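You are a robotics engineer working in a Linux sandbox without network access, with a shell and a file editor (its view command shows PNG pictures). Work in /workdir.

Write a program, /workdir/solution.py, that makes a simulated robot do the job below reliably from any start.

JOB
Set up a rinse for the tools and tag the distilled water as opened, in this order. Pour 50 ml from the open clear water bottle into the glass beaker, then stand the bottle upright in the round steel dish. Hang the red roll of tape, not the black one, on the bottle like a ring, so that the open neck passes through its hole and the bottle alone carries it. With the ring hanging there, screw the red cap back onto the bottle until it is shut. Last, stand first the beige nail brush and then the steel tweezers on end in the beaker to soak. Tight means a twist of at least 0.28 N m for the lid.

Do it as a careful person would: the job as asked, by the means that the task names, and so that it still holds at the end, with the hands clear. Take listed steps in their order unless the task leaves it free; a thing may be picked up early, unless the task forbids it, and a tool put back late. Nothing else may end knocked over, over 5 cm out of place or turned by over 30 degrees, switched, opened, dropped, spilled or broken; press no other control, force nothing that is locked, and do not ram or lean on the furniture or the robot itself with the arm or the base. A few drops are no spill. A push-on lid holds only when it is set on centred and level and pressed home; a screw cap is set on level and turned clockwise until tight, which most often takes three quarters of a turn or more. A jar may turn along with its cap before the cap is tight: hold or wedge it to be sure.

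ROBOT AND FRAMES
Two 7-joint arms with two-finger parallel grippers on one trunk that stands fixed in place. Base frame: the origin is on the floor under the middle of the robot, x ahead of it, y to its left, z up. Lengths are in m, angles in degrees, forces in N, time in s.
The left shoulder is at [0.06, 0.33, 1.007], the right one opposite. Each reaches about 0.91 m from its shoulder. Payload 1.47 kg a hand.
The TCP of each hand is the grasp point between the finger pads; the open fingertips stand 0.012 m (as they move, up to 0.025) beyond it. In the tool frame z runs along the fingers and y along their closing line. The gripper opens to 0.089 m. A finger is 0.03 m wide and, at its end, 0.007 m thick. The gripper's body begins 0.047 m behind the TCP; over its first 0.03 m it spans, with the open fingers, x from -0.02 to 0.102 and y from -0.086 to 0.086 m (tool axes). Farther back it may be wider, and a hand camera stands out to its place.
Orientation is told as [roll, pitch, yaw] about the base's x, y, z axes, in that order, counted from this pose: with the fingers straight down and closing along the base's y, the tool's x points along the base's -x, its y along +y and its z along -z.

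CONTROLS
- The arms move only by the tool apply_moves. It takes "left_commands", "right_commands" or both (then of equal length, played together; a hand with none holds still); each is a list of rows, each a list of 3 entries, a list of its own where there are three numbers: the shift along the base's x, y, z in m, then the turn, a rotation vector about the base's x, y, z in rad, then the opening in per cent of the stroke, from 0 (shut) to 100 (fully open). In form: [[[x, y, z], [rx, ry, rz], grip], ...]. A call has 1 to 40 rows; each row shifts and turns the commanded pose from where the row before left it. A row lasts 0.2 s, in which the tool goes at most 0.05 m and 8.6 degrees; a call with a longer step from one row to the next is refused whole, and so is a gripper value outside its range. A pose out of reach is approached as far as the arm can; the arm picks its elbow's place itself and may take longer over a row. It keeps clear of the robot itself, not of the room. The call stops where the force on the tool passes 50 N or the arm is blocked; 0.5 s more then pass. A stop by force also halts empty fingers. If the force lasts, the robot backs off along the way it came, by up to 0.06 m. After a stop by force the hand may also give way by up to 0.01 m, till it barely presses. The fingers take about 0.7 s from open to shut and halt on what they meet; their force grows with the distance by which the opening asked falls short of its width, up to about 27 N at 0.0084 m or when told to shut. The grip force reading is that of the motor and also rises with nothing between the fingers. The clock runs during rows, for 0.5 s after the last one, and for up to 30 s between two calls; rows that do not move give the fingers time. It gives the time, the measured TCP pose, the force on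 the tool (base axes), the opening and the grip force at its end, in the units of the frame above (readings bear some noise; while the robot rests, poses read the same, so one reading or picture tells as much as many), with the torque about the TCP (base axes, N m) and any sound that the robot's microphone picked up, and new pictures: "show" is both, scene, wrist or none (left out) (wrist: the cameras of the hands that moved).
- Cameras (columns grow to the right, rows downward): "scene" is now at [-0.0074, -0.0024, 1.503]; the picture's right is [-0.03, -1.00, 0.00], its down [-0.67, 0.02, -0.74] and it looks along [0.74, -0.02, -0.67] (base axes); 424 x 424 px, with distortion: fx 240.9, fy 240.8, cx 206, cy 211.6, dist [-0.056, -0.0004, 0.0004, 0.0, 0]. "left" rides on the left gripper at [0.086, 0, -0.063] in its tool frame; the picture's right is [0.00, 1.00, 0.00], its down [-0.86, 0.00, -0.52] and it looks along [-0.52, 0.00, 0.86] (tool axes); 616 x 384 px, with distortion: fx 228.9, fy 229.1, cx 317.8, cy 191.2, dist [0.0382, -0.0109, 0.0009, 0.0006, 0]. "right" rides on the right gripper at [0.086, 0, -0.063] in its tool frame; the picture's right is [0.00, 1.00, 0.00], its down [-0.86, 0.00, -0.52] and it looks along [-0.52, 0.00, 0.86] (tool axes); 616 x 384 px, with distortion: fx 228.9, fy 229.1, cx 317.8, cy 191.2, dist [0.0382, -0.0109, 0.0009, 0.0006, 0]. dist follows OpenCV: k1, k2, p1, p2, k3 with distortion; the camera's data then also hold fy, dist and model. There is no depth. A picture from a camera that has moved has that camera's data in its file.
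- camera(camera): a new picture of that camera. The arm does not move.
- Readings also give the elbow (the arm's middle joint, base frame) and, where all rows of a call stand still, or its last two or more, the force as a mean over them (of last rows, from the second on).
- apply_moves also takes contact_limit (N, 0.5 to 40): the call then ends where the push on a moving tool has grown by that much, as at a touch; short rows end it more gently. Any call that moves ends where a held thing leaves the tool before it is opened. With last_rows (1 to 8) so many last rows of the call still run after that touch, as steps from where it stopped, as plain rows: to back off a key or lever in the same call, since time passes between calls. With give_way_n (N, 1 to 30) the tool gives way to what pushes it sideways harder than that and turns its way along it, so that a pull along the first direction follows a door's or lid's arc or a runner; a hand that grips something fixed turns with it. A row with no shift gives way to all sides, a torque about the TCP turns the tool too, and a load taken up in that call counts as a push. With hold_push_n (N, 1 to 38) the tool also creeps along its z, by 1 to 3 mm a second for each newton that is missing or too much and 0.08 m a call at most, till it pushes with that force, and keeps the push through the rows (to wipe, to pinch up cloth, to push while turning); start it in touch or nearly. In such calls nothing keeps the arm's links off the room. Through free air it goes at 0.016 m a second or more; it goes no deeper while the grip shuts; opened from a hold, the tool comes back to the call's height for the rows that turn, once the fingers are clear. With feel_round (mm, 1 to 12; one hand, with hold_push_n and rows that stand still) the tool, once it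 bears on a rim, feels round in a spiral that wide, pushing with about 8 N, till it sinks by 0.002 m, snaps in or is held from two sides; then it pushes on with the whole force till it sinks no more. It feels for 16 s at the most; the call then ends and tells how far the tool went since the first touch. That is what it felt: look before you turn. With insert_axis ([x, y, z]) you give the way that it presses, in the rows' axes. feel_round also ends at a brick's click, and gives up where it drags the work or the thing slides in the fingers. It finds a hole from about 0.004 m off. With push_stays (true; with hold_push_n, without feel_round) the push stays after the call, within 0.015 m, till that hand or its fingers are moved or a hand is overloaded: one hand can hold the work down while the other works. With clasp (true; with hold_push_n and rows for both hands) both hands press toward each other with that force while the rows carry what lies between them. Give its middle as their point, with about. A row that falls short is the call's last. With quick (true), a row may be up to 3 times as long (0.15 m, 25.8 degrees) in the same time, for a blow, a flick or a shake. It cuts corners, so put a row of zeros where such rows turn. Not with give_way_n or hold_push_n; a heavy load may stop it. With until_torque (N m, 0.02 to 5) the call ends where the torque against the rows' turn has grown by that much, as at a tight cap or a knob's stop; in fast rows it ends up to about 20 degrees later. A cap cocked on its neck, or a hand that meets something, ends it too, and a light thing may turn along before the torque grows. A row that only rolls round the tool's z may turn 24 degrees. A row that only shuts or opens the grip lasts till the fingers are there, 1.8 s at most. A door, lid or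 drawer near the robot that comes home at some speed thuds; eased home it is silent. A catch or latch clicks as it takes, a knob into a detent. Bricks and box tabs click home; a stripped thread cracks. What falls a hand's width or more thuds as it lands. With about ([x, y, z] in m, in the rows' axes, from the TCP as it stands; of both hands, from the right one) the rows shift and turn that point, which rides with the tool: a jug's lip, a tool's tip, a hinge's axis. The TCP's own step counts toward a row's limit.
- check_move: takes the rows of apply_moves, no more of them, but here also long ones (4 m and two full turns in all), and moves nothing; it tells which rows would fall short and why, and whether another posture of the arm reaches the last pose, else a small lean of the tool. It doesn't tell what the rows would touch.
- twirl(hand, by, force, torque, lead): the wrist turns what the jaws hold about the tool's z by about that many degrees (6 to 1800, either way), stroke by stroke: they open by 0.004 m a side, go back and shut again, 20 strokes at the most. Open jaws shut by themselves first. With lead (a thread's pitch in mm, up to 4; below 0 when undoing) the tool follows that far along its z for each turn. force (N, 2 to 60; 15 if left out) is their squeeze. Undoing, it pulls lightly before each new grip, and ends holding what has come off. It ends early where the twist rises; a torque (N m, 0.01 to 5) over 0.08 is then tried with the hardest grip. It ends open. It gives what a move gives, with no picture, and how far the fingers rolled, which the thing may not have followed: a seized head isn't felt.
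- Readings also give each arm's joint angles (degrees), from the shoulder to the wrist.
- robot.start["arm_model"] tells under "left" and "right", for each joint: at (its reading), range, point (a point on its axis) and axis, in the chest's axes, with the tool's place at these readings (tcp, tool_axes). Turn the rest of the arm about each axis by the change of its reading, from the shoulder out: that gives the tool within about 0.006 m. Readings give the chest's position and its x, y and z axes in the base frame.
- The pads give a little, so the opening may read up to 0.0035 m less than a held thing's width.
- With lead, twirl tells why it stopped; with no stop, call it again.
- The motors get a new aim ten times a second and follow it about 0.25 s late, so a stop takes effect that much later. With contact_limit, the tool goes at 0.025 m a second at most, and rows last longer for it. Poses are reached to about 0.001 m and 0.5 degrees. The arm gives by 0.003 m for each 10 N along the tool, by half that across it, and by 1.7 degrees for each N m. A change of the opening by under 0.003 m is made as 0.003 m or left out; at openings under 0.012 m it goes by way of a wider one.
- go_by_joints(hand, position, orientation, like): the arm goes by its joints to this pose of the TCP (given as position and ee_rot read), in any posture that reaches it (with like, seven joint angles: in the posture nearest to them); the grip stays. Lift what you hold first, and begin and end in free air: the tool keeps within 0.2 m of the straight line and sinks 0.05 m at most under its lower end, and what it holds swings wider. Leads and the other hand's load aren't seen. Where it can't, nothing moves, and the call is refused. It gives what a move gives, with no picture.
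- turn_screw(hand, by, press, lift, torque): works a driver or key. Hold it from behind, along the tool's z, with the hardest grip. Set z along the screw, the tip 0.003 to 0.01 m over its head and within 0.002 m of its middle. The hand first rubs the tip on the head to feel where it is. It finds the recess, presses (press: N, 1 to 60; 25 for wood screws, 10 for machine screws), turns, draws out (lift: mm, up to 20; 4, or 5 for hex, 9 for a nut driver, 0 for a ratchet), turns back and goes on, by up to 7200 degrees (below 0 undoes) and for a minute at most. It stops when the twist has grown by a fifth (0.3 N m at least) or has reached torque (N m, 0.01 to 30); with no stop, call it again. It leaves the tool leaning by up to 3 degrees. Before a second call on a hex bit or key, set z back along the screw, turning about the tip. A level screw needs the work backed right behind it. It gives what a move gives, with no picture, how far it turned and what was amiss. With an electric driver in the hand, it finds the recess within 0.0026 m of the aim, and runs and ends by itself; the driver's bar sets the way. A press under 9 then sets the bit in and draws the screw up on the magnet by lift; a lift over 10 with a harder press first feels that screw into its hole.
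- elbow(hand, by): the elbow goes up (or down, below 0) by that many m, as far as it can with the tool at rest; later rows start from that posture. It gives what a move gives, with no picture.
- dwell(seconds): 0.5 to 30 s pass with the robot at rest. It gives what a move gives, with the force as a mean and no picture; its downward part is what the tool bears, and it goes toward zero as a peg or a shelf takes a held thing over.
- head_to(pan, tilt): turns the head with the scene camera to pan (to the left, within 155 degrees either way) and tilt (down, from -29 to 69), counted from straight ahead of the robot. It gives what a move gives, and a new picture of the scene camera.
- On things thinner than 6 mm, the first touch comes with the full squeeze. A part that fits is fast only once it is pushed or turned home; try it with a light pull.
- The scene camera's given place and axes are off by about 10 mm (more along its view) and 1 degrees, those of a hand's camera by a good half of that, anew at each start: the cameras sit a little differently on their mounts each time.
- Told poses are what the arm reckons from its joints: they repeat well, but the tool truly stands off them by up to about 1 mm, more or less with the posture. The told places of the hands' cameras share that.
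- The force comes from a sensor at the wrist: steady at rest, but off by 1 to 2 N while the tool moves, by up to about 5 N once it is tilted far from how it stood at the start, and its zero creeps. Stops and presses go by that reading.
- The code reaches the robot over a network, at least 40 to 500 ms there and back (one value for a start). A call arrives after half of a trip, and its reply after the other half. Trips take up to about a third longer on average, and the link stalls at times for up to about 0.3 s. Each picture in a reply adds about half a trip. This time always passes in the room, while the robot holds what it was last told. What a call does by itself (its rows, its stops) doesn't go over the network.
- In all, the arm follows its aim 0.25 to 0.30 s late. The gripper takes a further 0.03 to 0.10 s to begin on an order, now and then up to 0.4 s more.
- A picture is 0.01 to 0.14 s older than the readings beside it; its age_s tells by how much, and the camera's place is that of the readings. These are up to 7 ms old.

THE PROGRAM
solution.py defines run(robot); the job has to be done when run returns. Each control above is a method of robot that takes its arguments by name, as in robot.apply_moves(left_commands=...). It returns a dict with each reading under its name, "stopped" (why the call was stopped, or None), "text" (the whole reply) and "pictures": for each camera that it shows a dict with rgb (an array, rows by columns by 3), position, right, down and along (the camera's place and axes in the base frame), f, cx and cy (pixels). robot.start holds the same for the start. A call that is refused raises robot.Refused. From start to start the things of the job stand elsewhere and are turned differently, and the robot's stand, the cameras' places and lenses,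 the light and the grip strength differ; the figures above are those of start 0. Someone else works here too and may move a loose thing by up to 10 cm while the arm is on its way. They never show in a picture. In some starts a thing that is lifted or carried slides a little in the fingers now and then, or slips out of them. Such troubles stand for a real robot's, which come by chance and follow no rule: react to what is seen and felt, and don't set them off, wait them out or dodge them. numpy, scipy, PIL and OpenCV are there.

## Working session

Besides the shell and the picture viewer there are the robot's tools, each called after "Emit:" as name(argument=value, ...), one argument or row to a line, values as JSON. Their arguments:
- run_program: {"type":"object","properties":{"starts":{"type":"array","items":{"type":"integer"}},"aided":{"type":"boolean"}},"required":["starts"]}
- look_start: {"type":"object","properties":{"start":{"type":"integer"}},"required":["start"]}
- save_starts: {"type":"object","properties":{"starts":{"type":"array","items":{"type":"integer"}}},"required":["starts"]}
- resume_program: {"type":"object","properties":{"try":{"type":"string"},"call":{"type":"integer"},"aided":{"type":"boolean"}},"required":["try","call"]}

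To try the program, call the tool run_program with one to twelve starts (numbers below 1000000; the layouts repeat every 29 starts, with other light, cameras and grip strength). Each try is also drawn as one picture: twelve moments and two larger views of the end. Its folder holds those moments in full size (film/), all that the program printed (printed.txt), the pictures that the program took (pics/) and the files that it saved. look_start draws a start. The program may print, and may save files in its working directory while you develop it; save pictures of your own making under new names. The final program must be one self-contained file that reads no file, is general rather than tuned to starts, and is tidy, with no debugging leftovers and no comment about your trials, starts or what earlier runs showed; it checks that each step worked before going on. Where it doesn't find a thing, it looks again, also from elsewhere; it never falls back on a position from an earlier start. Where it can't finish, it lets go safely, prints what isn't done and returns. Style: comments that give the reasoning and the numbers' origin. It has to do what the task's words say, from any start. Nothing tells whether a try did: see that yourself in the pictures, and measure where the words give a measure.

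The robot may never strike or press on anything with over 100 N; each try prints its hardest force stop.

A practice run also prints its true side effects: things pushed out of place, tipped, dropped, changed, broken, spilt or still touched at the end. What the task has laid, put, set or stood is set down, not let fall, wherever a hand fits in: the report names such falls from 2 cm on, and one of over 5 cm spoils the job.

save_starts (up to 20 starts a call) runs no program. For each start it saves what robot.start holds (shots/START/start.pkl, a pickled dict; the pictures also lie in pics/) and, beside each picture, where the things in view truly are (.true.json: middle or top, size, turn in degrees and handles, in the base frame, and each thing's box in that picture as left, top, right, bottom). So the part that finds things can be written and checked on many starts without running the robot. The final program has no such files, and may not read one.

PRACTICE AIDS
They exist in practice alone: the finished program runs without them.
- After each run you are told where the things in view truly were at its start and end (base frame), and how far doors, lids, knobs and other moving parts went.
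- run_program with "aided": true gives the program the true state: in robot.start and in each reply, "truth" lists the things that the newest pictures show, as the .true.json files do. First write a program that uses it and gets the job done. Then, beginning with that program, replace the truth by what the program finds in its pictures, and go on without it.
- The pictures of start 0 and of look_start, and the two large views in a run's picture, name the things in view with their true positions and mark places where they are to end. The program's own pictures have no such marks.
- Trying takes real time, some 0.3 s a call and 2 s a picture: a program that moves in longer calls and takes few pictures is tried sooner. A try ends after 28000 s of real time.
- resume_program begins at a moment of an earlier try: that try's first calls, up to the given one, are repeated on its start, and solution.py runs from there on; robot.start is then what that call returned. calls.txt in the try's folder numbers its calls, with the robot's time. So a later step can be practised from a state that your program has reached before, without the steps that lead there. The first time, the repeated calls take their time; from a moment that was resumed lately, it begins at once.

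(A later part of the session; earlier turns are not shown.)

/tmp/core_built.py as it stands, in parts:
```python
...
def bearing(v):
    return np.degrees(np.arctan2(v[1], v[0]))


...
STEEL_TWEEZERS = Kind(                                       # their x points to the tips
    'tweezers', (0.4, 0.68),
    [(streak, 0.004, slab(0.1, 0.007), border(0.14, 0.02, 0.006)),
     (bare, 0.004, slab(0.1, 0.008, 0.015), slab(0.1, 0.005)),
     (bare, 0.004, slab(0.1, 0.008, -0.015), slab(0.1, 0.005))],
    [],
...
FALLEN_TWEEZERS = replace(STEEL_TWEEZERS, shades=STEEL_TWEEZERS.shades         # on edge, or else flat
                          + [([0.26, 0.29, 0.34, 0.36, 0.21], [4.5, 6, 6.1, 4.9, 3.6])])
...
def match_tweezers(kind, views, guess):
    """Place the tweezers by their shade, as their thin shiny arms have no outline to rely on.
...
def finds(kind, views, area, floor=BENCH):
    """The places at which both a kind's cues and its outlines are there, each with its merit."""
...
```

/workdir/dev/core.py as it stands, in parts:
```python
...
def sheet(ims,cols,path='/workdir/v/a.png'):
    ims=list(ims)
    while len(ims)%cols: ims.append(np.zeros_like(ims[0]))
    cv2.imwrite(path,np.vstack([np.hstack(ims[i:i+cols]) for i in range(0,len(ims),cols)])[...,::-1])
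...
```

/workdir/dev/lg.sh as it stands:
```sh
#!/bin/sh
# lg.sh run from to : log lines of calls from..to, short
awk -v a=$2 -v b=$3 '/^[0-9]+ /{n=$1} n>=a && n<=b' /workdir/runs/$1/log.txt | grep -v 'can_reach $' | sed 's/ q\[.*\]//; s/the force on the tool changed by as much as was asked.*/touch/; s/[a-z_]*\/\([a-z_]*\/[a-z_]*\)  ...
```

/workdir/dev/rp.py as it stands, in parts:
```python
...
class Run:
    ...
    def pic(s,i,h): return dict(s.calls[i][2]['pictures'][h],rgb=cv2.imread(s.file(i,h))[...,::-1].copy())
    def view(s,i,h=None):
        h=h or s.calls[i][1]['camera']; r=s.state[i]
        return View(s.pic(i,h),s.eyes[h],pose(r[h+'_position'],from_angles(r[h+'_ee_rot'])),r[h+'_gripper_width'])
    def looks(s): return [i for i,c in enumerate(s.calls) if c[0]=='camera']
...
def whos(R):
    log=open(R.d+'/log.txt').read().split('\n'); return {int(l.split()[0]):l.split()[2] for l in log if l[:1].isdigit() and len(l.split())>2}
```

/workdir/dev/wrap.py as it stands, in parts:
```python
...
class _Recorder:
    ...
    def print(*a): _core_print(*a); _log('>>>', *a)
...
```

```bash
cd /workdir; grep -n '>>>' runs/027_start308/log.txt | head -20; W=170 dev/lg.sh 027_start308 0 400 | grep -B22 -A3 'fingers met' | head -70
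```

```text
49:>>> flat: the tweezers slipped out of the fingers
72:>>>   seen as CAP
125:>>>   seen as CAP_ON_SIDE
218:>>> stand True
235:>>> tape: the fingers met something on their way to the red tape
251:>>> tape: the fingers met something on their way to the red tape
291:>>> tape True
301:>>>   tipping CAP_ON_HEAD [0. 0. 0.]
365:>>>   tipping CAP_ON_SIDE [-0.84 -0.02  0.  ]
467:>>> cap True
545:>>> brush True
616:>>> tweezers True
619:>>> clear True
      fit bottle 0.88 at (572.1,287.5,923.8) lean 3.3 d(-3.2,-9.0,-0.9)
97 144.7 _experiment/persist/set_in_dish/touch r (571.0,288.2,903.8) x^0.2 w69.5 F[0.3,0.1,0.2] STOP stopped in row 12 (right hand): touch
98 145.9 _experiment/persist/stand_bottle/set_in_dish/release/move r (571.0,287.4,903.9) x^0.2 w88.9 F[-0.2,-0.6,0.8]
99 147.9 _experiment/persist/stand_bottle/set_in_dish/back_out/move r (524.7,165.9,903.1) x^0.1 w88.9 F[-0.2,-0.3,0.6]
100 0.0 _experiment/persist/verify/look right
101 0.0 _experiment/persist/stand_bottle/seen/look left
      fit bottle 0.83 at (571.9,288.7,885.5) lean 0.0 d(-2.3,-0.7,0.0)
>>> stand True
103 152.5 _experiment/persist/hang_tape/take/reach_for/close_in/go/move r (560.7,-440.5,1100.2) x^89.8 w88.9 F[-0.1,-0.4,0.1]
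105 154.7 _experiment/persist/hang_tape/take/reach_for/go/move l (545.6,441.3,905.6) x^89.8 w88.9 F[0.1,0.1,-0.1]
106 0.0 _experiment/persist/hang_tape/take/close_in/look left
      fit red tape 0.97 at (545.5,441.5,759.5) lean 0.0 d(-0.0,0.8,0.0)
      fit bottle 0.00 at (571.9,288.7,885.5) lean 0.0 d(0.0,0.0,0.0)
      cand bottle [0.0, 0.0, 0.0]
      fit dish 0.95 at (572.3,288.0,770.0) lean 0.0 d(-1.1,-0.7,-0.0)
107 156.6 _experiment/persist/hang_tape/take/close_in/move l (545.0,440.8,810.3) x^90.0 w88.9 F[0.0,0.1,-0.3]
108 0.0 _experiment/persist/hang_tape/take/close_in/look left
      fit red tape 1.00 at (545.6,441.3,759.5) lean 0.0 d(0.1,-0.2,0.0)
      fit bottle 0.00 at (571.9,288.7,885.5) lean 0.0 d(0.0,0.0,0.0)
      cand bottle [0.0, 0.0, 0.0]
      fit dish 0.92 at (573.8,288.3,770.0) lean 0.0 d(0.5,-0.5,-0.0)
109 159.2 _experiment/persist/hang_tape/take/close_in/touch l (546.9,441.5,780.8) x^90.1 w89.3 F[-0.3,-0.3,1.6] STOP stopped in row 8 (left hand): touch
>>> tape: the fingers met something on their way to the red tape
110 161.1 _experiment/persist/back_out/move l (544.6,441.5,905.8) x^89.7 w88.9 F[0.1,0.2,-0.5]
112 162.2 _experiment/persist/hang_tape/take/reach_for/go/move l (545.7,441.3,905.4) x^90.2 w88.9 F[0.1,0.1,-0.4]
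113 0.0 _experiment/persist/hang_tape/take/close_in/look left
      fit red tape 0.97 at (545.5,441.4,759.5) lean 0.0 d(-0.1,0.1,0.0)
      fit bottle 0.00 at (571.9,288.7,885.5) lean 0.0 d(0.0,0.0,0.0)
      cand bottle [0.0, 0.0, 0.0]
      fit dish 0.92 at (572.1,287.9,770.0) lean 0.0 d(-1.2,-0.8,-0.0)
114 164.0 _experiment/persist/hang_tape/take/close_in/move l (545.2,440.5,810.4) x^90.0 w88.9 F[0.1,0.2,-0.3]
115 0.0 _experiment/persist/hang_tape/take/close_in/look left
      fit red tape 1.00 at (545.8,441.5,759.5) lean 0.0 d(0.3,0.1,0.0)
      fit bottle 0.00 at (571.9,288.7,885.5) lean 0.0 d(0.0,0.0,0.0)
      cand bottle [0.0, 0.0, 0.0]
      fit dish 0.96 at (574.2,288.2,770.0) lean 0.0 d(0.8,-0.6,0.0)
116 166.6 _experiment/persist/hang_tape/take/close_in/touch l (547.0,442.3,780.8) x^90.1 w88.9 F[-0.1,0.0,0.7] STOP stopped in row 8 (left hand): touch
>>> tape: the fingers met something on their way to the red tape
117 168.4 _experiment/persist/back_out/move l (544.7,441.8,905.9) x^90.1 w88.9 F[0.0,0.2,-0.2]
119 169.7 _experiment/persist/hang_tape/take/reach_for/go/move l (545.7,440.7,904.7) x^90.1 w88.9 F[0.3,0.1,-0.5]
120 0.0 _experiment/persist/hang_tape/take/close_in/look left
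```

```bash
cd /workdir/dev; export OMP_NUM_THREADS=1 OPENBLAS_NUM_THREADS=1; cat > pics.py <<'EOF'
from rp import *
# pics.py run cols i i i ... : the pictures of those calls
R=Run(sys.argv[1]); out=[]
for a in sys.argv[3:]:
    i=int(a.rstrip('lr')); h={'l':'left','r':'right'}.get(a[-1]) or R.calls[i][1]['camera']; im=R.pic(i,h)['rgb']; cv2.putText(im,a,(4,16),0,.6,(255,255,0),2); out.append(im)
sheet(out,int(sys.argv[2]))
EOF
W=170 ./lg.sh 027_start308 120 130 2>/dev/null | grep -v '^   ' ; python3 pics.py 027_start308 2 106 108 115 122
```

```text
120 0.0 _experiment/persist/hang_tape/take/close_in/look left
121 171.5 _experiment/persist/hang_tape/take/close_in/move l (545.2,441.1,810.4) x^89.9 w88.9 F[0.4,-0.2,0.0]
122 0.0 _experiment/persist/hang_tape/take/close_in/look left
123 174.1 _experiment/persist/hang_tape/take/close_in/touch l (546.7,441.3,779.2) x^89.9 w88.9 F[0.0,0.0,-0.4] STOP stopped in row 8 (left hand): touch
124 175.9 _experiment/persist/hang_tape/take/seize/move l (545.9,441.2,779.2) x^89.9 w61.9 F[0.1,0.1,-0.3]
125 177.3 _experiment/persist/hang_tape/take/back_out/move l (546.4,441.2,834.7) x^90.0 w61.9 F[0.2,0.2,-0.8]
126 0.0 _experiment/persist/hang_tape/lift/look left
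128 186.7 _experiment/persist/hang_tape/go/move l (536.7,327.2,1074.8) x^89.9 w61.9 F[0.2,0.2,-0.7]
129 0.0 _experiment/hang_tape/look left
130 188.3 _experiment/persist/lower_on_neck/move l (570.3,289.4,1043.2) x^90.0 w61.9 F[0.4,0.1,-0.7]
```

View /workdir/v/a.png

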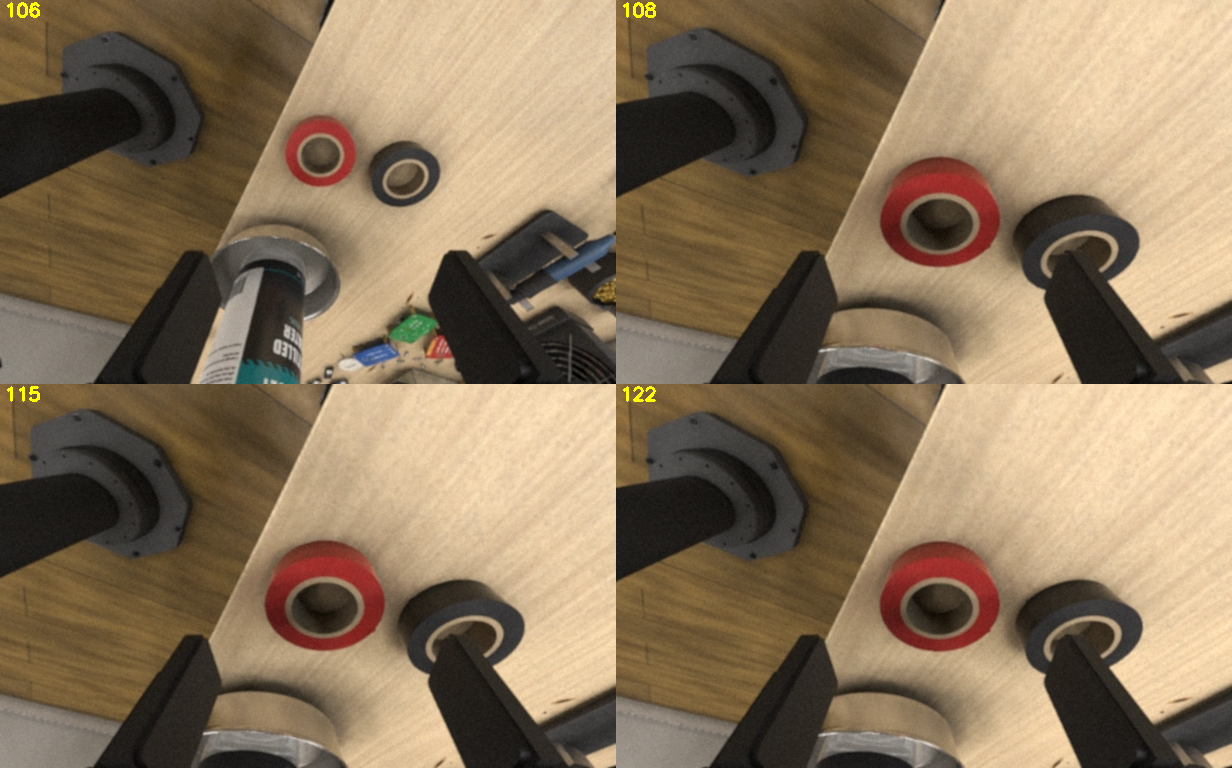

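```bash
cd /workdir; cat src/d_arm.py
```

```text
# ------------------------------------------------------------------------------- the arm model
# Bodies are sets of spheres (x, y, z, radius); obstacles are upright columns (x, y, radius, top).

NO_SPHERES = np.zeros((0, 4))
PALM = np.array([[0, y, -0.073, 0.026] for y in (-0.026, 0, 0.026)]
                + [[0, y, -0.115, 0.035] for y in (-0.015, 0.015)]
                + [[0, 0, z, 0.045] for z in (-0.16, -0.21, -0.26)]
                + [[0.09, 0, -0.08, 0.027], [0.06, 0, -0.11, 0.012],      # the camera on its stalk
                   [-0.042, 0, -0.108, 0.026]])                           # the box opposite it
POSTS = np.array([[-0.03, 0, 0.08, 1.6], [0.06, 0.33, 0.06, 1.07], [0.06, -0.33, 0.06, 1.07]])
CLUTTER = 0.03               # the small things that lie about near the job are lower than this
HIGH = 1.12                  # a TCP up here carries the tools well over everything


def finger_spheres(width):
    tip, inner = tip_reach(width), width / 2
    one = np.array([[x, inner + 0.0035, tip - 0.004, 0.004] for x in (-0.011, 0.011)]
                   + [[x, inner + 0.0065, tip - 0.022, 0.007] for x in (-0.009, 0.009)]
                   + [[0, inner + 0.008, tip - 0.048, 0.014],
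                      [0, 0.048 + 0.337 * width, tip - 0.083, 0.012]])
    return np.vstack([one, one * [1, -1, 1, 1]])


def placed(frames, spheres):
    """Spheres given in a frame's own axes, for one frame or a stack of them."""
    centres = spheres[:, :3] @ np.swapaxes(frames[..., :3, :3], -1, -2) + frames[..., None, :3, 3]
    return np.concatenate([centres, np.broadcast_to(spheres[:, 3:], centres.shape[:-1] + (1,))], -1)


def column_gap(spheres, columns):
    if not len(columns) or not spheres.shape[-2]:
        return np.ones(spheres.shape[:-2])
    s = spheres[..., None, :]
    out = np.hypot(s[..., 0] - columns[:, 0], s[..., 1] - columns[:, 1]) - columns[:, 2]
    over = s[..., 2] - columns[:, 3]
    gap = np.where((out > 0) & (over > 0), np.hypot(out, over), np.maximum(out, over))
    return (gap - s[..., 3]).min((-1, -2))


def sphere_gap(spheres, others):
    squares = ((spheres[..., :3] ** 2).sum(-1)[..., None] + (others[:, :3] ** 2).sum(-1)
               - 2 * spheres[..., :3] @ others[:, :3].T)
    return (np.sqrt(np.maximum(squares, 0)) - spheres[..., 3:] - others[:, 3]).min((-1, -2))


class Arm:
    """Forward and inverse kinematics, for many postures at once."""

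    def __init__(self, start, name):
        model = start['arm_model'][name]
        chest = pose(start['chest position'], np.array(start['chest axes']).T)
        self.at = np.radians(model['at'])
        self.points = apply(chest, np.array(model['point']))
        self.axes = unit(np.array(model['axis']) @ chest[:3, :3].T)
        self.tool = chest @ pose(
            model['tcp'], Rotation.from_matrix(np.array(model['tool_axes']).T).as_matrix())
        self.twists = np.zeros((7, 4, 4))
        for twist, axis, point in zip(self.twists, self.axes, self.points):
            twist[:3, :3] = np.cross(np.eye(3), axis)
            twist[:3, 3] = -np.cross(axis, point)
        # The elbow is straight at 23 degrees, and folds the arm onto itself beyond about 160.
        limits = np.array(model['range'], float) + [3, -3]
        limits[3], limits[5, 1] = (28, 162), 150
        self.low, self.high = np.radians(limits).T
        # Beyond these, the shoulder is turned over or the wrist is bent backward.
        limits[0, 0], limits[2, 1], limits[5, 0] = -45, 45, 0
        self.easy = np.radians(limits).T

    def forward(self, q):
        """The tool's pose, and each joint's point and axis."""
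        frame, points, axes = np.eye(4), [], []
        for twist, point, axis, angle in zip(self.twists, self.points, self.axes, (q - self.at).T):
            angle = angle[:, None, None]
            frame = frame @ (np.eye(4) + np.sin(angle) * twist + (1 - np.cos(angle)) * (twist @ twist))
            points.append(frame[:, :3, :3] @ point + frame[:, :3, 3])
            axes.append(frame[:, :3, :3] @ axis)
        return frame @ self.tool, np.stack(points, 1), np.stack(axes, 1)

    def solve(self, targets, q, steps):
        """Damped least-norm steps toward the targets, which is how the rows move the arm too."""
        free = np.ones(q.shape)
        for step in range(steps + 1):
            tool, points, axes = self.forward(q)
            spin = 0.5 * np.cross(tool[:, :3, :3], targets[:, :3, :3], axis=1).sum(2)
            error = np.c_[targets[:, :3, 3] - tool[:, :3, 3], 0.3 * spin]
            reached = np.linalg.norm(error, axis=1) < 0.001
            if step == steps or (step and reached.all()):
                return q, reached & (np.einsum('nij,nij->n', tool[:, :3, :3], targets[:, :3, :3]) > 2)
            slopes = np.concatenate([np.cross(axes, tool[:, None, :3, 3] - points), 0.3 * axes], 2)
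            slopes *= free[..., None]
            change = (slopes @ np.linalg.solve(np.swapaxes(slopes, 1, 2) @ slopes + 1e-4 * np.eye(6),
                                               error[..., None]))[..., 0]
            change /= np.maximum(1, abs(change).max(1, keepdims=True) / 0.5)
            # A joint that has run into its limit sits the next step out.
            q, wanted = np.clip(q + change, self.low, self.high), q + change
            free = np.where(q == wanted, 1.0, 0.02)

    def links(self, q):
        """Spheres over the upper arm, the elbow, the forearm and the wrist."""
        points = self.forward(q.reshape(-1, 7))[1]
        shoulder, elbow, wrist = points[:, 0], points[:, 3], points[:, 5]
        centres = [(shoulder + elbow) / 2] + [elbow + s * (wrist - elbow) for s in np.linspace(0, 1, 5)]
        radii = np.broadcast_to([[0.06], [0.07], [0.06], [0.06], [0.06], [0.055]], (len(points), 6, 1))
        return np.concatenate([np.stack(centres, 1), radii], 2).reshape(*q.shape[:-1], 6, 4)


# ------------------------------------------------------------------------------ planning moves

CHANCE = np.random.default_rng(0)    # each plan draws anew, so that a second one differs from the first


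@dataclass
class Leg:
    """A straight move to a pose. `near` names the things that the hand is meant to come up to."""
    tool: np.ndarray
    width: float
    load: np.ndarray = None  # spheres in tool axes
    near: tuple = ()


@dataclass
class Option:
    """One way of doing something: its legs, how much it is disliked, and the caller's note."""
    legs: list
    cost: float = 0.0
    note: object = None


@dataclass
class Way:
    """How to get to an option's first pose: by rows through `via`, or by way of a new posture."""
    cost: float
    option: Option
    via: list = None
    posture: np.ndarray = None


def between(a, b, step=0.035, degrees=14):
    """Poses along the straight move from a to b, without a itself."""
    shift, spin = difference(a, b)
    count = int(np.ceil(max(np.linalg.norm(shift) / step,
                            np.degrees(np.linalg.norm(spin)) / degrees, 1e-6)))
    shares = np.arange(1, count + 1)[:, None] / count
    poses = np.tile(np.eye(4), (count, 1, 1))
    poses[:, :3, :3] = Rotation.from_rotvec(shares * spin).as_matrix() @ a[:3, :3]
    poses[:, :3, 3] = a[:3, 3] + shares * shift
    return poses


def tightness(gap, had=1.0):
    """The cost of passing this closely: none beyond 3 cm, and ruled out under 2 mm.

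    An arm that `had` little room to begin with may move on, only not closer still.
    """
    gap = gap + max(0.03 - had, 0) * (gap > had - 0.001)
    return np.where(gap < 0.002, np.inf, 2 * np.clip(1 - gap / 0.03, 0, 1) ** 2)


class Planner:
    """Weighs moves of one arm against the bench, the things on it and the other arm."""

    def __init__(self, arm, other_arm, columns, corner, loose):
        self.arm, self.other_arm, self.columns = arm, other_arm, columns
        self.corner = corner     # where the bench's front edge meets its right one
        self.loose = loose       # the spheres of a load that could be picked up again after a fall

    def columns_but(self, near=()):
        return np.vstack([NO_SPHERES] + [c for kind, c in self.columns.items() if kind not in near])

    def bench_gap(self, spheres):
        out = self.corner[0] - spheres[..., 0]
        over = spheres[..., 2] - BENCH - CLUTTER
        gap = np.where((out > 0) & (over > 0), np.hypot(out, over), np.maximum(out, over))
        return (gap - spheres[..., 3]).min(-1)

    def hand_gap(self, poses, leg):
        """How much room the hand and its load have at each pose."""
        tips = np.vstack([finger_spheres(leg.width), NO_SPHERES if leg.load is None else leg.load])
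        body = placed(poses, np.vstack([PALM, tips]))
        low = body[..., :len(PALM), :] if leg.near else body
        return np.min([column_gap(body, self.columns_but(leg.near)), self.bench_gap(low) + 0.01,
                       column_gap(body, POSTS), sphere_gap(body, self.other_arm) - 0.005], 0)

    def link_gap(self, q):
        links = self.arm.links(q)
        return np.min([column_gap(links, self.columns_but()), self.bench_gap(links),
                       column_gap(links[..., :4, :], POSTS[:1]), column_gap(links[..., 4:, :], POSTS),
                       sphere_gap(links, self.other_arm) - 0.01], 0) - 0.005

    def blindness(self, eye, point):
        """The cost of looking past the other arm, or past a thing that is not the one looked at."""
        line = np.c_[eye + np.linspace(0, 1, 15)[:, None] * (point - eye), np.zeros(15)]
        columns = self.columns_but()
        columns = columns[np.linalg.norm(columns[:, :2] - point[:2], axis=1) > 0.05]
        return 2 * ramp(-min(sphere_gap(line, self.other_arm), column_gap(line, columns)), -0.04, 0.02)

    def peril(self, poses):
        """The cost of carrying the load along the poses: by how far it would fall if it slipped.

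        It bounces about as far as its top has fallen, which near an edge means the floor.
        """
        if not len(self.loose):
            return 0.0
        load = placed(poses, self.loose)
        top = (load[..., 2] + load[..., 3]).max(-1) - BENCH
        inside = (load[..., :2].mean(-2) - self.corner).min(-1)
        return 0.3 * (top + BENCH * ramp(1.5 * top - inside, 0.05, 0.25)).sum()

    def low_roads(self, here, tool):
        """Ways toward a pose that keep the load low, and perhaps level, until it is nearly there."""
        if not len(self.loose):
            return []
        now, then = placed(here, self.loose), placed(tool, self.loose)
        low = max((now[:, 2] - now[:, 3]).min(), BENCH + CLUTTER + 0.015)
        climb, roads = (then[:, 2] - then[:, 3]).min() - low, []
        *_, z, w = Rotation.from_matrix(tool[:3, :3] @ here[:3, :3].T).as_quat()
        level = turn(UP, 2 * np.degrees(np.arctan2(z, w))) @ here[:3, :3]      # the turn's level part
        middle = self.loose[:, :3].mean(0)
        for aside in (-60, 0, 60) if climb > 0.04 else ():
            foot = shifted(tool, climb * (0.7 * heading(bearing(here[:3, 3] - tool[:3, 3]) + aside) - UP))
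            roads += [[foot], [at_height(pose(apply(foot, middle) - level @ middle, level), here[2, 3]), foot]]
        return roads

    def path(self, start, legs):
        """The poses along the legs, and the least room that the hand has on the way."""
        poses, gap = [start[None]], 1.0
        for leg in legs:
            poses.append(between(poses[-1][-1], leg.tool))
            gap = min(gap, self.hand_gap(poses[-1], leg).min())
        return np.concatenate(poses), gap

    def follow(self, paths, q, had=1.0):
        """Follow each path from its posture. Returns the costs and the last postures."""
        length = max(map(len, paths))
        poses = np.stack([path[np.minimum(np.arange(length), len(path) - 1)] for path in paths])
        postures, cost = [q], np.zeros(len(q))
        for k in range(1, length):
            live = np.isfinite(cost) & (k < np.array([len(path) for path in paths]))
            q = q.copy()
            if live.any():
                q[live], reached = self.arm.solve(poses[live, k], q[live], 7)
                cost[live] += np.where(reached, 0, np.inf)
            postures.append(q)
        postures = np.stack(postures, 1)
        live = np.isfinite(cost)
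        if live.any():
            way = postures[live]
            margin = np.degrees(np.minimum(way - self.arm.low, self.arm.high - way)[:, 1:].min((1, 2)))
            jump = np.degrees(abs(np.diff(way, axis=1)).max((1, 2)))     # large near a singularity
            odd = np.maximum(self.arm.easy[0] - way, way - self.arm.easy[1]).max(1).clip(0, 0.5).sum(1)
            cost[live] += (np.clip(1 - margin / 20, 0, 1) ** 2 + np.clip(jump / 20 - 1, 0, None) + 2 * odd
                           + tightness(self.link_gap(way).min(1), had))
        return cost, q

    def gate(self, tool):
        """A pose high over the given one, and near enough for the wrist to get up there."""
        high = at_height(tool, max(tool[2, 3], HIGH))
        wrist = backed(high, 0.247)[:3, 3] - self.arm.points[0]
        room = np.sqrt(max(0.6 ** 2 - wrist[2] ** 2, 0.09))
        return shifted(high, -unit(wrist * [1, 1, 0]) * max(np.hypot(*wrist[:2]) - room, 0))

    def stretch(self, option):
        """The cost of having the wrist near the end of its reach."""
        wrists = np.array([backed(leg.tool, 0.247)[:3, 3] for leg in option.legs])
        far = np.linalg.norm(wrists - self.arm.points[0], axis=1).max()
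        return np.inf if far > 0.76 else 10 * max(far - 0.62, 0)

    def shortlist(self, options, count=20):
        """The options that leave the hand the most room, each with its cost."""
        rated = [(option.cost + self.stretch(option) + tightness(gap) + self.peril(poses), option)
                 for option in options for poses, gap in [self.path(option.legs[0].tool, option.legs)]]
        rated = sorted((r for r in rated if np.isfinite(r[0])), key=lambda r: r[0])
        return rated[:count]

    def by_rows(self, here, q, rated):
        """Ways that keep the arm's posture."""
        ways, paths = [], []
        for cost, option in rated:
            entry = option.legs[0]
            rest = self.path(entry.tool, option.legs[1:])[0][1:]
            had = self.hand_gap(here[None], Leg(here, entry.width, entry.load))[0]
            rise = shifted(here, max(entry.tool[2, 3] - here[2, 3], 0.05) * UP)
            for extra, via in ((0, []), (0.15, [rise]), (0.15, [self.gate(entry.tool)]),
                               (0.3, [self.gate(here), self.gate(entry.tool)]),
                               (0.4, [rise, self.gate(here), self.gate(entry.tool)]),
                               *((0, road) for road in self.low_roads(here, entry.tool))):
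                poses, gap = self.path(here, [Leg(tool, entry.width, entry.load)
                                              for tool in via + [entry.tool]])
                extra += tightness(gap, had) + self.peril(poses)
                if np.isfinite(extra):
                    paths.append(np.concatenate([poses, rest]))
                    ways.append(Way(cost + extra + 0.01 * len(paths[-1]), option, via=via))
        if ways:
            costs, _ = self.follow(paths, np.tile(q, (len(ways), 1)), self.link_gap(q))
            for way, cost in zip(ways, costs):
                way.cost += cost
        return [way for way in ways if np.isfinite(way.cost)]

    def by_joints(self, here, q, rated, seeds=28):
        """Ways that begin with a swing into a new posture, high over the option's first pose."""
        starts = []
        for cost, option in rated:
            entry = option.legs[0]
            gate = self.gate(entry.tool)
            poses, gap = self.path(gate, [Leg(gate, entry.width, entry.load)] + option.legs)
            if gap >= 0.002:
                peril = self.peril(self.path(here, [replace(entry, tool=tool) for tool in
                                                    (self.gate(here), gate, entry.tool)])[0])
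                starts.append((cost + peril + 0.01 * len(poses), option, poses))
        if not starts:
            return []
        index = np.repeat(np.arange(len(starts)), seeds)
        guesses = CHANCE.uniform(*self.arm.easy, (len(index), 7))
        postures, reached = self.arm.solve(np.stack([starts[i][2][0] for i in index]), guesses, 25)
        reached &= postures[:, 5] > -0.35        # go_by_joints shuns a wrist that is bent far backward
        index, postures = index[reached], postures[reached]
        if not len(index):
            return []
        costs, ends = self.follow([starts[i][2] for i in index], postures)
        elbow_height = self.arm.links(ends)[:, 1, 2]
        costs += 0.5 + 0.12 * abs(postures - q).max(1) + 3 * np.clip(1.1 - elbow_height, 0, None)
        return [Way(starts[i][0] + cost, starts[i][1], posture=posture)
                for i, cost, posture in zip(index, costs, postures)
                if np.isfinite(cost) and abs(posture - q).max() > 0.3]

    def joint_route(self, start, goal, leg):
        """Postures from one to the other, by way of a third where the direct swing is not clear.

        Each swing also meets go_by_joints' own bounds, so that it has no reason to go round.
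        """
        spread = np.linspace(0.1, 1, 150)[:, None] * CHANCE.normal(size=(150, 7))
        middles = np.clip((start + goal) / 2 + spread, self.arm.low + 0.1, self.arm.high - 0.1)
        shares = np.linspace(0, 1, 13)[:, None]

        def roomy(gap, least):
            """A swing that begins with less room than this has to gain it quickly."""
            return (gap > np.minimum(least, gap[:, :1] - 0.01 + 0.12 * shares.T)).all(1)

        def clear(a, b):
            q = a[:, None] + shares * (b - a)[:, None]
            poses = self.arm.forward(q.reshape(-1, 7))[0].reshape(*q.shape[:2], 4, 4)
            p = poses[..., :3, 3]
            line = p[:, :1] + shares * (p[:, -1:] - p[:, :1])
            return ((np.linalg.norm(p - line, axis=2).max(1) < 0.19)
                    & (p[..., 2].min(1) > np.minimum(p[:, 0, 2], p[:, -1, 2]) - 0.045)
                    & roomy(self.hand_gap(poses, leg), 0.03) & roomy(self.link_gap(q), 0.01))

        if clear(start[None], goal[None])[0]:
            return [goal]
        good = clear(np.tile(start, (150, 1)), middles) & clear(middles, np.tile(goal, (150, 1)))
        return [middles[np.argmax(good)], goal] if good.any() else None
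```

```bash
cd /workdir; W=170 dev/lg.sh 027_start309 0 400 | grep -B7 -A1 'fingers met' | grep -v -E 'fit (bottle|dish|beaker)|cand' | head -40;  W=170 dev/lg.sh 027_start309 225 262 | grep -v -E 'fit (bottle|dish|beaker)'
```

```text
      fit cap 1.00 at (590.3,409.0,761.0) lean 0.2 d(-0.1,1.0,-0.0)
58 109.0 _experiment/persist/<lambda>/tip/tip/take/close_in/move l (589.4,411.9,810.2) x^89.8 w60.3 F[0.0,-0.3,0.2]
59 0.0 _experiment/persist/<lambda>/tip/tip/take/close_in/look left
      fit cap 1.00 at (590.2,409.5,761.0) lean 0.2 d(-0.2,0.6,-0.0)
60 111.9 _experiment/persist/<lambda>/tip/tip/take/close_in/touch l (590.6,412.5,788.2) x^90.3 w60.3 F[0.2,0.1,0.9] STOP stopped in row 8 (left hand): touch
>>> tip: the fingers met something on their way to the cap
61 114.0 _experiment/persist/back_out/move l (588.5,412.0,905.7) x^89.5 w60.3 F[-0.2,-0.2,0.0]
--
      fit cap 1.00 at (590.4,409.5,761.0) lean 0.2 d(-0.3,1.3,-0.0)
80 139.1 _experiment/persist/<lambda>/tip/tip/take/close_in/move l (589.9,412.7,810.3) x^89.9 w59.5 F[0.0,0.1,0.2]
81 0.0 _experiment/persist/<lambda>/tip/tip/take/close_in/look left
      fit cap 1.00 at (590.4,410.1,761.0) lean 0.2 d(-0.1,0.6,-0.0)
82 141.9 _experiment/persist/<lambda>/tip/tip/take/close_in/touch l (590.6,413.6,789.8) x^89.9 w59.5 F[-0.6,-0.2,1.7] STOP stopped in row 7 (left hand): touch
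>>> tip: the fingers met something on their way to the cap
83 144.0 _experiment/persist/back_out/move l (588.9,411.1,905.3) x^89.9 w59.5 F[0.1,-0.2,-0.1]
--
      fit cap 1.00 at (590.7,409.3,761.0) lean 0.2 d(0.4,-0.8,0.0)
87 148.3 _experiment/persist/<lambda>/tip/tip/take/close_in/move l (589.4,412.6,811.2) x^89.8 w59.5 F[0.0,-0.2,0.0]
88 0.0 _experiment/persist/<lambda>/tip/tip/take/close_in/look left
      fit cap 1.00 at (590.3,410.3,761.0) lean 0.2 d(-0.4,1.0,-0.0)
89 151.4 _experiment/persist/<lambda>/tip/tip/take/close_in/touch l (590.2,413.3,789.6) x^89.8 w59.5 F[-0.4,-0.2,1.7] STOP stopped in row 8 (left hand): touch
>>> tip: the fingers met something on their way to the cap
90 153.5 _experiment/persist/back_out/move l (589.1,412.0,906.5) x^90.0 w59.5 F[0.0,-0.2,-0.3]
--
176 289.7 _experiment/persist/screw_cap/set_upright/told/tip/take/close_in/move l (582.8,457.9,797.5) x^32.9 w59.5 F[-0.2,0.2,0.0]
177 0.0 _experiment/persist/screw_cap/set_upright/told/tip/take/close_in/look left
      fit cap 1.00 at (591.0,408.3,761.0) lean 0.2 d(0.1,0.3,0.0)
178 292.2 _experiment/persist/screw_cap/set_upright/told/tip/take/close_in/touch l (585.8,446.9,792.8) x^33.0 w60.1 F[0.4,-0.5,1.9] STOP stopped in row 6 (left hand): tou
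>>> cap: the fingers met something on their way to the cap
179 294.3 _experiment/persist/back_out/move l (570.6,538.2,848.8) x^33.2 w59.5 F[0.2,-0.1,-0.1]
--
183 298.2 _experiment/persist/screw_cap/set_upright/told/tip/take/close_in/move l (584.6,456.4,797.6) x^33.0 w59.5 F[0.2,0.1,0.0]
184 0.0 _experiment/persist/screw_cap/set_upright/told/tip/take/close_in/look left
      fit cap 1.00 at (591.1,408.1,761.0) lean 0.2 d(-0.1,0.1,-0.0)
185 300.6 _experiment/persist/screw_cap/set_upright/told/tip/take/close_in/touch l (585.9,447.9,792.9) x^32.9 w60.1 F[0.5,-0.4,1.4] STOP stopped in row 5 (left hand): tou
>>> cap: the fingers met something on their way to the cap
186 302.7 _experiment/persist/back_out/move l (570.0,536.1,848.7) x^33.3 w59.5 F[0.2,0.0,-0.2]
--
190 311.7 _experiment/persist/screw_cap/set_upright/told/tip/take/close_in/move l (585.7,438.1,812.2) x^118.1 w59.5 F[-0.1,-0.3,0.1]
191 0.0 _experiment/persist/screw_cap/set_upright/told/tip/take/close_in/look left
225 363.2 _experiment/persist/soak_brush/soak/take/reach_for/go/swing r (521.0,-146.1,1120.0) x^59.9 w88.9 F[-0.3,0.9,0.6]
227 366.3 _experiment/persist/soak_brush/soak/take/reach_for/go/move r (689.4,-25.9,919.3) x^59.9 w60.1 F[-0.2,1.0,0.9]
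228 0.0 _experiment/persist/soak_brush/soak/take/close_in/look right
      fit nail brush 1.00 at (726.9,-106.3,767.0) lean 0.0 d(-1.4,1.6,0.0)
      cand bottle [0.0, 0.0, 0.0]
      cand dish [0.0, 0.0, 0.0]
229 369.0 _experiment/persist/soak_brush/soak/take/close_in/move r (697.6,-46.5,824.9) x^60.3 w60.1 F[-0.2,0.2,0.4]
230 0.0 _experiment/persist/soak_brush/soak/take/close_in/look right
      fit nail brush 1.00 at (726.7,-106.3,767.0) lean 0.0 d(-0.2,-0.1,0.0)
      cand bottle [0.0, 0.0, 0.0]
      cand dish [0.0, 0.0, 0.0]
231 372.8 _experiment/persist/soak_brush/soak/take/close_in/touch r (707.3,-65.0,781.5) x^60.1 w60.1 F[-0.2,0.9,0.6]
232 374.9 _experiment/persist/soak_brush/soak/take/seize/move r (707.1,-64.1,781.4) x^59.7 w35.9 F[-0.3,0.7,0.7]
233 376.6 _experiment/persist/soak_brush/soak/take/back_out/move r (706.8,-64.0,837.4) x^59.8 w35.9 F[0.0,0.8,0.0]
234 0.0 _experiment/persist/soak_brush/soak/lift/look right
      fit nail brush 0.97 at (726.5,-106.2,822.9) lean 0.1 d(-0.0,-0.0,0.0)
      fit nail brush 1.00 at (726.0,-106.0,823.9) lean 0.1 d(-0.5,0.2,1.0)
      fit nail brush 1.00 at (726.0,-106.0,823.9) lean 0.3 d(-0.5,0.2,1.0)
236 383.4 _experiment/persist/soak_brush/go/move r (643.0,-198.9,1006.3) x^150.0 w35.9 F[-2.4,1.0,-0.9]
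237 0.0 _experiment/persist/soak/look right
      fit nail brush 0.82 at (639.3,-185.6,960.2) lean 90.3 d(0.0,0.0,0.0)
      fit nail brush 1.00 at (639.7,-184.4,961.2) lean 90.3 d(0.4,1.2,0.9)
      fit nail brush 1.00 at (639.7,-184.4,961.2) lean 90.2 d(0.4,1.2,0.9)
238 385.9 _experiment/persist/soak/move r (630.7,-137.1,956.8) x^149.6 w35.9 F[-2.5,0.7,-0.9]
239 0.0 _experiment/persist/soak/look right
      fit nail brush 1.00 at (627.7,-122.9,911.5) lean 89.9 d(-0.0,-0.0,-0.0)
      fit nail brush 1.00 at (627.3,-123.5,911.2) lean 89.9 d(-0.4,-0.6,-0.3)
      fit nail brush 1.00 at (627.3,-123.5,911.2) lean 89.9 d(-0.4,-0.6,-0.3)
240 392.8 _experiment/persist/soak/touch r (631.1,-137.6,857.7) x^149.5 w35.9 F[-2.4,0.8,0.1] STOP stopped in row 28 (right hand): touch
241 393.9 _experiment/persist/soak_brush/let_go_in_beaker/move r (631.1,-137.9,861.7) x^149.5 w35.9 F[-2.2,0.8,-0.6]
242 395.3 _experiment/persist/soak_brush/let_go_in_beaker/move r (631.2,-137.9,862.0) x^149.5 w40.8 F[-2.1,0.8,-0.1]
243 396.4 _experiment/persist/soak_brush/soak/let_go_in_beaker/release/move r (631.2,-137.9,861.9) x^149.5 w40.8 F[-2.1,0.9,-0.1]
244 398.7 _experiment/persist/soak_brush/soak/let_go_in_beaker/back_out/move r (639.8,-188.4,952.9) x^149.4 w40.8 F[-2.3,0.8,0.2]
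246 402.9 _experiment/persist/soak_brush/verify/go/move r (603.6,-113.4,950.9) x^64.9 w88.4 F[-0.3,0.8,0.2]
247 0.0 _experiment/persist/soak_brush/watch/look right
      fit nail brush 0.98 at (626.4,-121.1,802.1) lean 88.5 d(-1.3,2.9,0.3)
>>> brush True
249 406.9 _experiment/persist/soak_tweezers/soak/take/reach_for/close_in/where/go/move r (589.8,-327.3,996.4) x^65.3 w88.4 F[-0.1,-0.3,0.3]
250 0.0 _experiment/persist/soak_tweezers/soak/take/reach_for/close_in/watch/look right
      cand tweezers [0.64, 0.47, 0.46]
252 411.1 _experiment/persist/soak_tweezers/soak/take/reach_for/go/move r (567.3,-401.6,895.6) x^90.1 w30.4 F[-0.8,-0.2,0.3]
253 0.0 _experiment/persist/soak_tweezers/soak/take/close_in/look right
      cand tweezers [0.47, 0.32, 0.3]
>>> tweezers: lost sight of the tweezers
254 413.4 _experiment/persist/back_out/move r (567.3,-401.5,895.8) x^90.1 w30.4 F[-0.7,-0.2,0.4]
256 416.0 _experiment/persist/soak_tweezers/soak/take/reach_for/close_in/where/go/move r (574.0,-331.9,996.9) x^64.9 w88.9 F[-0.1,-0.1,0.5]
257 0.0 _experiment/persist/soak_tweezers/soak/take/reach_for/close_in/watch/look right
      cand tweezers [0.7, 0.48, 0.47]
259 420.3 _experiment/persist/soak_tweezers/soak/take/reach_for/go/move r (567.2,-401.9,895.0) x^90.0 w29.6 F[-0.4,0.4,0.4]
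260 0.0 _experiment/persist/soak_tweezers/soak/take/close_in/look right
      cand tweezers [0.48, 0.32, 0.3]
>>> tweezers: lost sight of the tweezers
261 422.4 _experiment/persist/back_out/move r (567.2,-402.3,895.1) x^90.0 w29.6 F[-0.6,-0.1,0.4]
```

```bash
cd /workdir/dev; export OMP_NUM_THREADS=1 OPENBLAS_NUM_THREADS=1; python3 pics.py 027_start309 2 250 253 59 177; cat > t119.py <<'EOF'
from rp import *
for d in sys.argv[1:]:
    R=Run(d); W=whos(R); p=None
    for i in R.looks():
        if 'soak_tweezers' in W[i] and ('close_in' in W[i] or 'watch' in W[i]):
            v=R.view(i)
            if p is None: 
                f=list(finds(FALLEN_TWEEZERS,[v],np.array([[.45,-.6],[.85,.1]]))); 
                if not f: continue
                p=max(f,key=lambda f:f[0])[1]
            o=[match_tweezers(replace(STEEL_TWEEZERS,shades=[s]),[v],p) for s in FALLEN_TWEEZERS.shades]
            print(d[-3:],i,W[i][-20:],[(f'{s:.2f}',(q[:2,3]*1000).round(),round(bearing(q[:3,0]))) for q,s in o])
EOF
python3 t119.py 027_start308 027_start309 027_start310 027_start311
```

```text
308 230 _in/where/watch/look [('0.92', array([ 579., -187.]), 63), ('0.80', array([ 578., -190.]), -117)]
308 233 ch_for/close_in/look [('0.88', array([ 578., -188.]), 63), ('0.79', array([ 576., -191.]), -117)]
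308 235 ch_for/close_in/look [('0.79', array([ 576., -191.]), 63), ('0.71', array([ 575., -194.]), -117)]
308 252 _tweezers/watch/look [('0.00', array([ 564., -207.]), -118), ('0.00', array([ 565., -207.]), -118)]
309 250 _in/where/watch/look [('0.83', array([ 574., -347.]), 83), ('0.81', array([ 574., -349.]), -97)]
309 253 ch_for/close_in/look [('0.34', array([ 572., -359.]), 83), ('0.38', array([ 572., -361.]), -97)]
309 257 _in/where/watch/look [('0.86', array([ 574., -348.]), 83), ('0.84', array([ 573., -351.]), -97)]
309 260 ch_for/close_in/look [('0.30', array([ 572., -359.]), 83), ('0.34', array([ 572., -360.]), -97)]
309 264 _in/where/watch/look [('0.85', array([ 574., -348.]), 83), ('0.83', array([ 573., -352.]), -97)]
309 267 ch_for/close_in/look [('0.34', array([ 572., -359.]), 83), ('0.39', array([ 573., -359.]), -98)]
309 271 _in/where/watch/look [('0.83', array([ 574., -347.]), 83), ('0.82', array([ 574., -349.]), -97)]
309 274 ch_for/close_in/look [('0.32', array([ 573., -357.]), 82), ('0.38', array([ 572., -359.]), -98)]
309 278 _in/where/watch/look [('0.85', array([ 574., -348.]), 83), ('0.84', array([ 573., -351.]), -97)]
309 281 ch_for/close_in/look [('0.33', array([ 572., -359.]), 83), ('0.36', array([ 572., -360.]), -97)]
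309 285 _in/where/watch/look [('0.84', array([ 574., -348.]), 83), ('0.82', array([ 573., -351.]), -97)]
309 288 ch_for/close_in/look [('0.35', array([ 573., -358.]), 83), ('0.39', array([ 573., -359.]), -98)]
309 292 _in/where/watch/look [('0.86', array([ 574., -347.]), 83), ('0.84', array([ 574., -350.]), -97)]
309 295 ch_for/close_in/look [('0.35', array([ 572., -359.]), 83), ('0.39', array([ 572., -360.]), -98)]
310 270 _in/where/watch/look [('0.92', array([ 598., -456.]), -71), ('0.81', array([ 597., -453.]), 109)]
310 276 ch_for/close_in/look [('0.92', array([ 596., -454.]), -70), ('0.81', array([ 595., -451.]), 110)]
310 278 ch_for/close_in/look [('0.78', array([ 595., -451.]), -70), ('0.63', array([ 595., -450.]), -71)]
310 295 _tweezers/watch/look [('0.00', array([ 590., -432.]), 99), ('0.00', array([ 590., -432.]), -81)]
311 240 _in/where/watch/look [('0.93', array([ 498., -476.]), -80), ('0.84', array([ 497., -473.]), 100)]
311 243 ch_for/close_in/look [('0.90', array([ 497., -475.]), -79), ('0.80', array([ 496., -473.]), 101)]
311 245 ch_for/close_in/look [('0.84', array([ 496., -472.]), -81), ('0.69', array([ 496., -468.]), 99)]
311 262 _tweezers/watch/look [('0.00', array([ 507., -448.]), -89), ('0.00', array([ 507., -448.]), -89)]
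```

View /workdir/v/a.png

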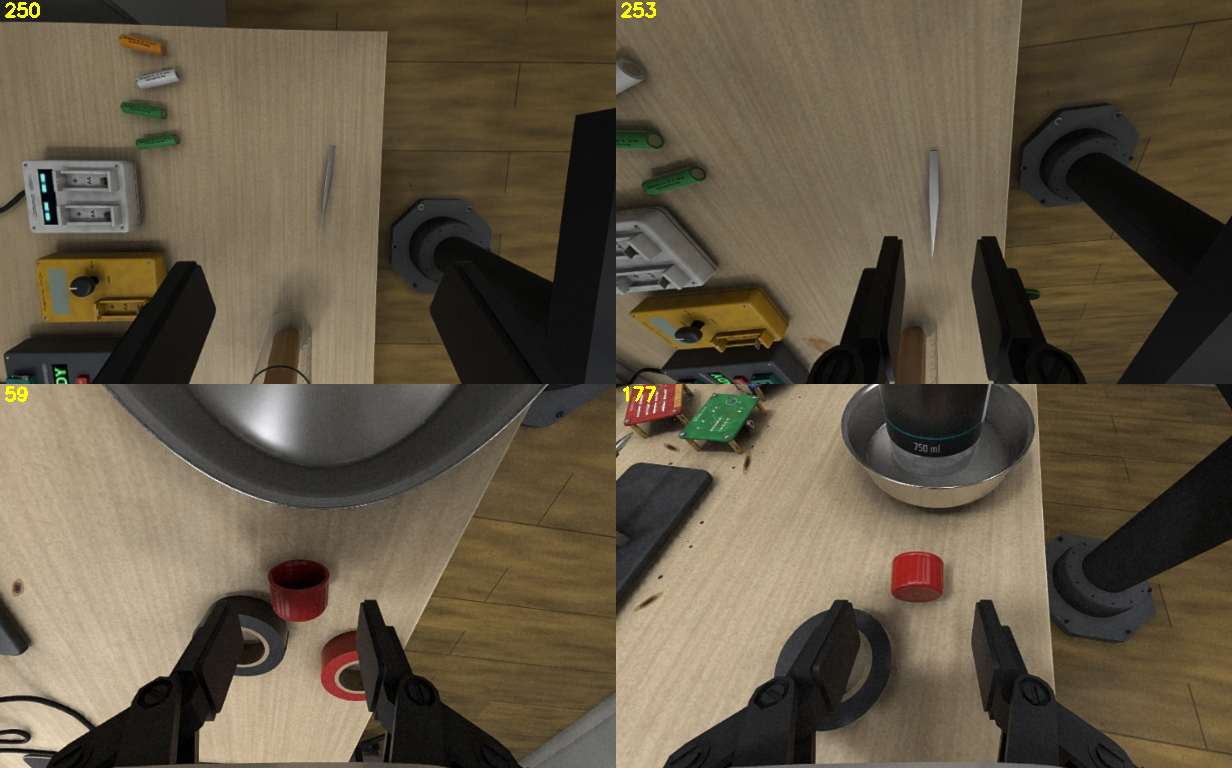

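```bash
cd /workdir; for r in 308 310; do W=190 dev/lg.sh 027_start$r 0 30 | grep -B7 -A6 'slipped' | grep -v -E 'fit (bottle|dish|beaker)|cand'; done;  W=190 dev/lg.sh 027_start311 100 230 | grep -B5 -A1 'slipped' | grep -v -E 'fit (bottle|dish|beaker)|cand'
```

```text
10 23.6 _experiment/persist/flat/take/close_in/move r (536.4,-297.5,808.0) x^110.1 w29.5 F[-0.1,0.0,-0.1]
11 0.0 _experiment/persist/flat/take/close_in/look right
12 25.8 _experiment/persist/flat/take/close_in/touch r (538.7,-299.7,779.0) x^110.1 w29.5 F[0.0,0.1,0.1]
13 27.1 _experiment/persist/flat/take/seize/move r (539.7,-299.9,779.0) x^109.6 w2.2 F[-0.2,-0.1,0.1]
14 28.7 _experiment/persist/flat/take/back_out/move r (538.9,-299.6,834.2) x^109.9 w2.2 F[-0.2,0.1,0.0]
>>> flat: the tweezers slipped out of the fingers
15 29.7 _experiment/persist/release/move r (539.0,-299.3,834.3) x^109.9 w22.0 F[0.0,0.0,0.1]
17 32.2 _experiment/persist/flat/take/reach_for/close_in/where/go/move r (562.1,-370.9,996.5) x^65.0 w88.9 F[-0.1,-0.1,0.1]
18 0.0 _experiment/persist/flat/take/reach_for/close_in/watch/look right
20 35.6 _experiment/persist/flat/take/reach_for/go/move r (545.5,-312.4,894.6) x^90.0 w29.5 F[0.3,-0.2,0.2]
21 0.0 _experiment/persist/flat/take/close_in/look right
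12 27.9 _experiment/persist/flat/take/close_in/touch r (567.0,-99.9,775.6) x^90.0 w29.7 F[0.0,0.0,0.4]
13 29.1 _experiment/persist/flat/take/seize/move r (567.0,-99.9,775.6) x^90.0 w3.8 F[-0.2,0.1,0.0]
14 30.5 _experiment/persist/flat/take/back_out/move r (567.0,-100.6,830.6) x^90.0 w3.8 F[0.3,-0.3,-0.3]
15 0.0 _experiment/persist/flat/lift/look right
17 32.7 _experiment/persist/go/move r (561.4,-159.6,884.0) x^77.7 w0.0 F[-0.1,0.3,0.2] STOP stopped in row 5 (right hand): the held thing left the tool; the commanded pose is now the measure
>>> flat: the tweezers slipped out of the fingers
18 33.9 _experiment/persist/release/move r (561.0,-160.0,883.7) x^77.7 w19.9 F[0.3,-0.1,0.2]
20 35.8 _experiment/persist/flat/take/reach_for/close_in/where/go/move r (588.3,-124.5,996.9) x^65.0 w88.9 F[0.6,0.1,-0.2]
21 0.0 _experiment/persist/flat/take/reach_for/close_in/watch/look right
23 39.0 _experiment/persist/flat/take/reach_for/go/move r (555.8,-115.3,895.1) x^89.9 w29.7 F[0.2,0.3,0.0]
24 0.0 _experiment/persist/flat/take/close_in/look right
136 0.0 _experiment/persist/screw_cap/set_upright/told/tip/lift/look left
      fit cap 0.62 at (548.3,55.6,815.4) lean 0.1 d(0.0,0.0,0.0)
      fit cap 0.57 at (546.5,52.2,818.7) lean 0.1 d(-1.8,-3.5,3.3)
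      fit cap 0.86 at (546.7,52.5,818.8) lean 3.0 d(-1.3,-2.7,3.4)
138 207.8 _experiment/persist/screw_cap/set_upright/told/tip/go/move l (517.6,43.3,833.7) x^71.7 w0.0 F[0.6,-0.9,-0.2] STOP stopped in row 16 (left hand): the held thing left the tool; the c
>>> cap: the cap slipped out of the fingers
139 208.8 _experiment/persist/release/move l (517.5,43.0,833.8) x^71.7 w20.0 F[0.5,-1.1,-0.3]
--
151 0.0 _experiment/persist/screw_cap/set_upright/told/tip/lift/look left
      fit cap 1.00 at (500.8,175.1,815.6) lean 0.0 d(0.0,0.0,0.0)
      fit cap 1.00 at (500.7,174.9,815.8) lean 0.0 d(-0.0,-0.1,0.2)
      fit cap 1.00 at (500.3,174.7,816.0) lean 0.5 d(-0.6,-0.5,0.4)
153 226.4 _experiment/persist/screw_cap/set_upright/told/tip/go/move l (501.2,128.4,835.0) x^99.6 w0.0 F[0.2,-0.9,-0.6] STOP stopped in row 11 (left hand): the held thing left the tool; the 
>>> cap: the cap slipped out of the fingers
154 227.7 _experiment/persist/release/move l (501.3,128.3,835.1) x^99.6 w20.0 F[0.1,-0.8,-0.4]
--
      fit cap 1.00 at (566.7,92.2,816.6) lean 0.0 d(0.0,-0.3,0.4)
      fit cap 1.00 at (566.6,92.1,816.7) lean 0.2 d(-0.2,-0.3,0.5)
168 247.1 _experiment/persist/screw_cap/set_upright/told/tip/put_down/swing/move l (556.8,92.2,1120.3) x^117.9 w34.5 F[0.0,-0.7,-0.6]
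169 250.4 _experiment/persist/screw_cap/set_upright/told/tip/go/swing l (497.9,12.7,1129.7) x^87.1 w33.6 F[0.2,-0.5,-0.3]
170 251.8 _experiment/persist/screw_cap/set_upright/told/tip/go/swing l (504.2,24.4,1116.4) x^81.1 w0.0 F[-0.4,-0.9,0.9] STOP stopped (left hand): the held thing left the tool; the commanded
>>> cap: the cap slipped out of the fingers
171 252.8 _experiment/persist/release/move l (506.5,25.9,1114.0) x^81.5 w20.0 F[0.0,-0.5,-0.1]
```

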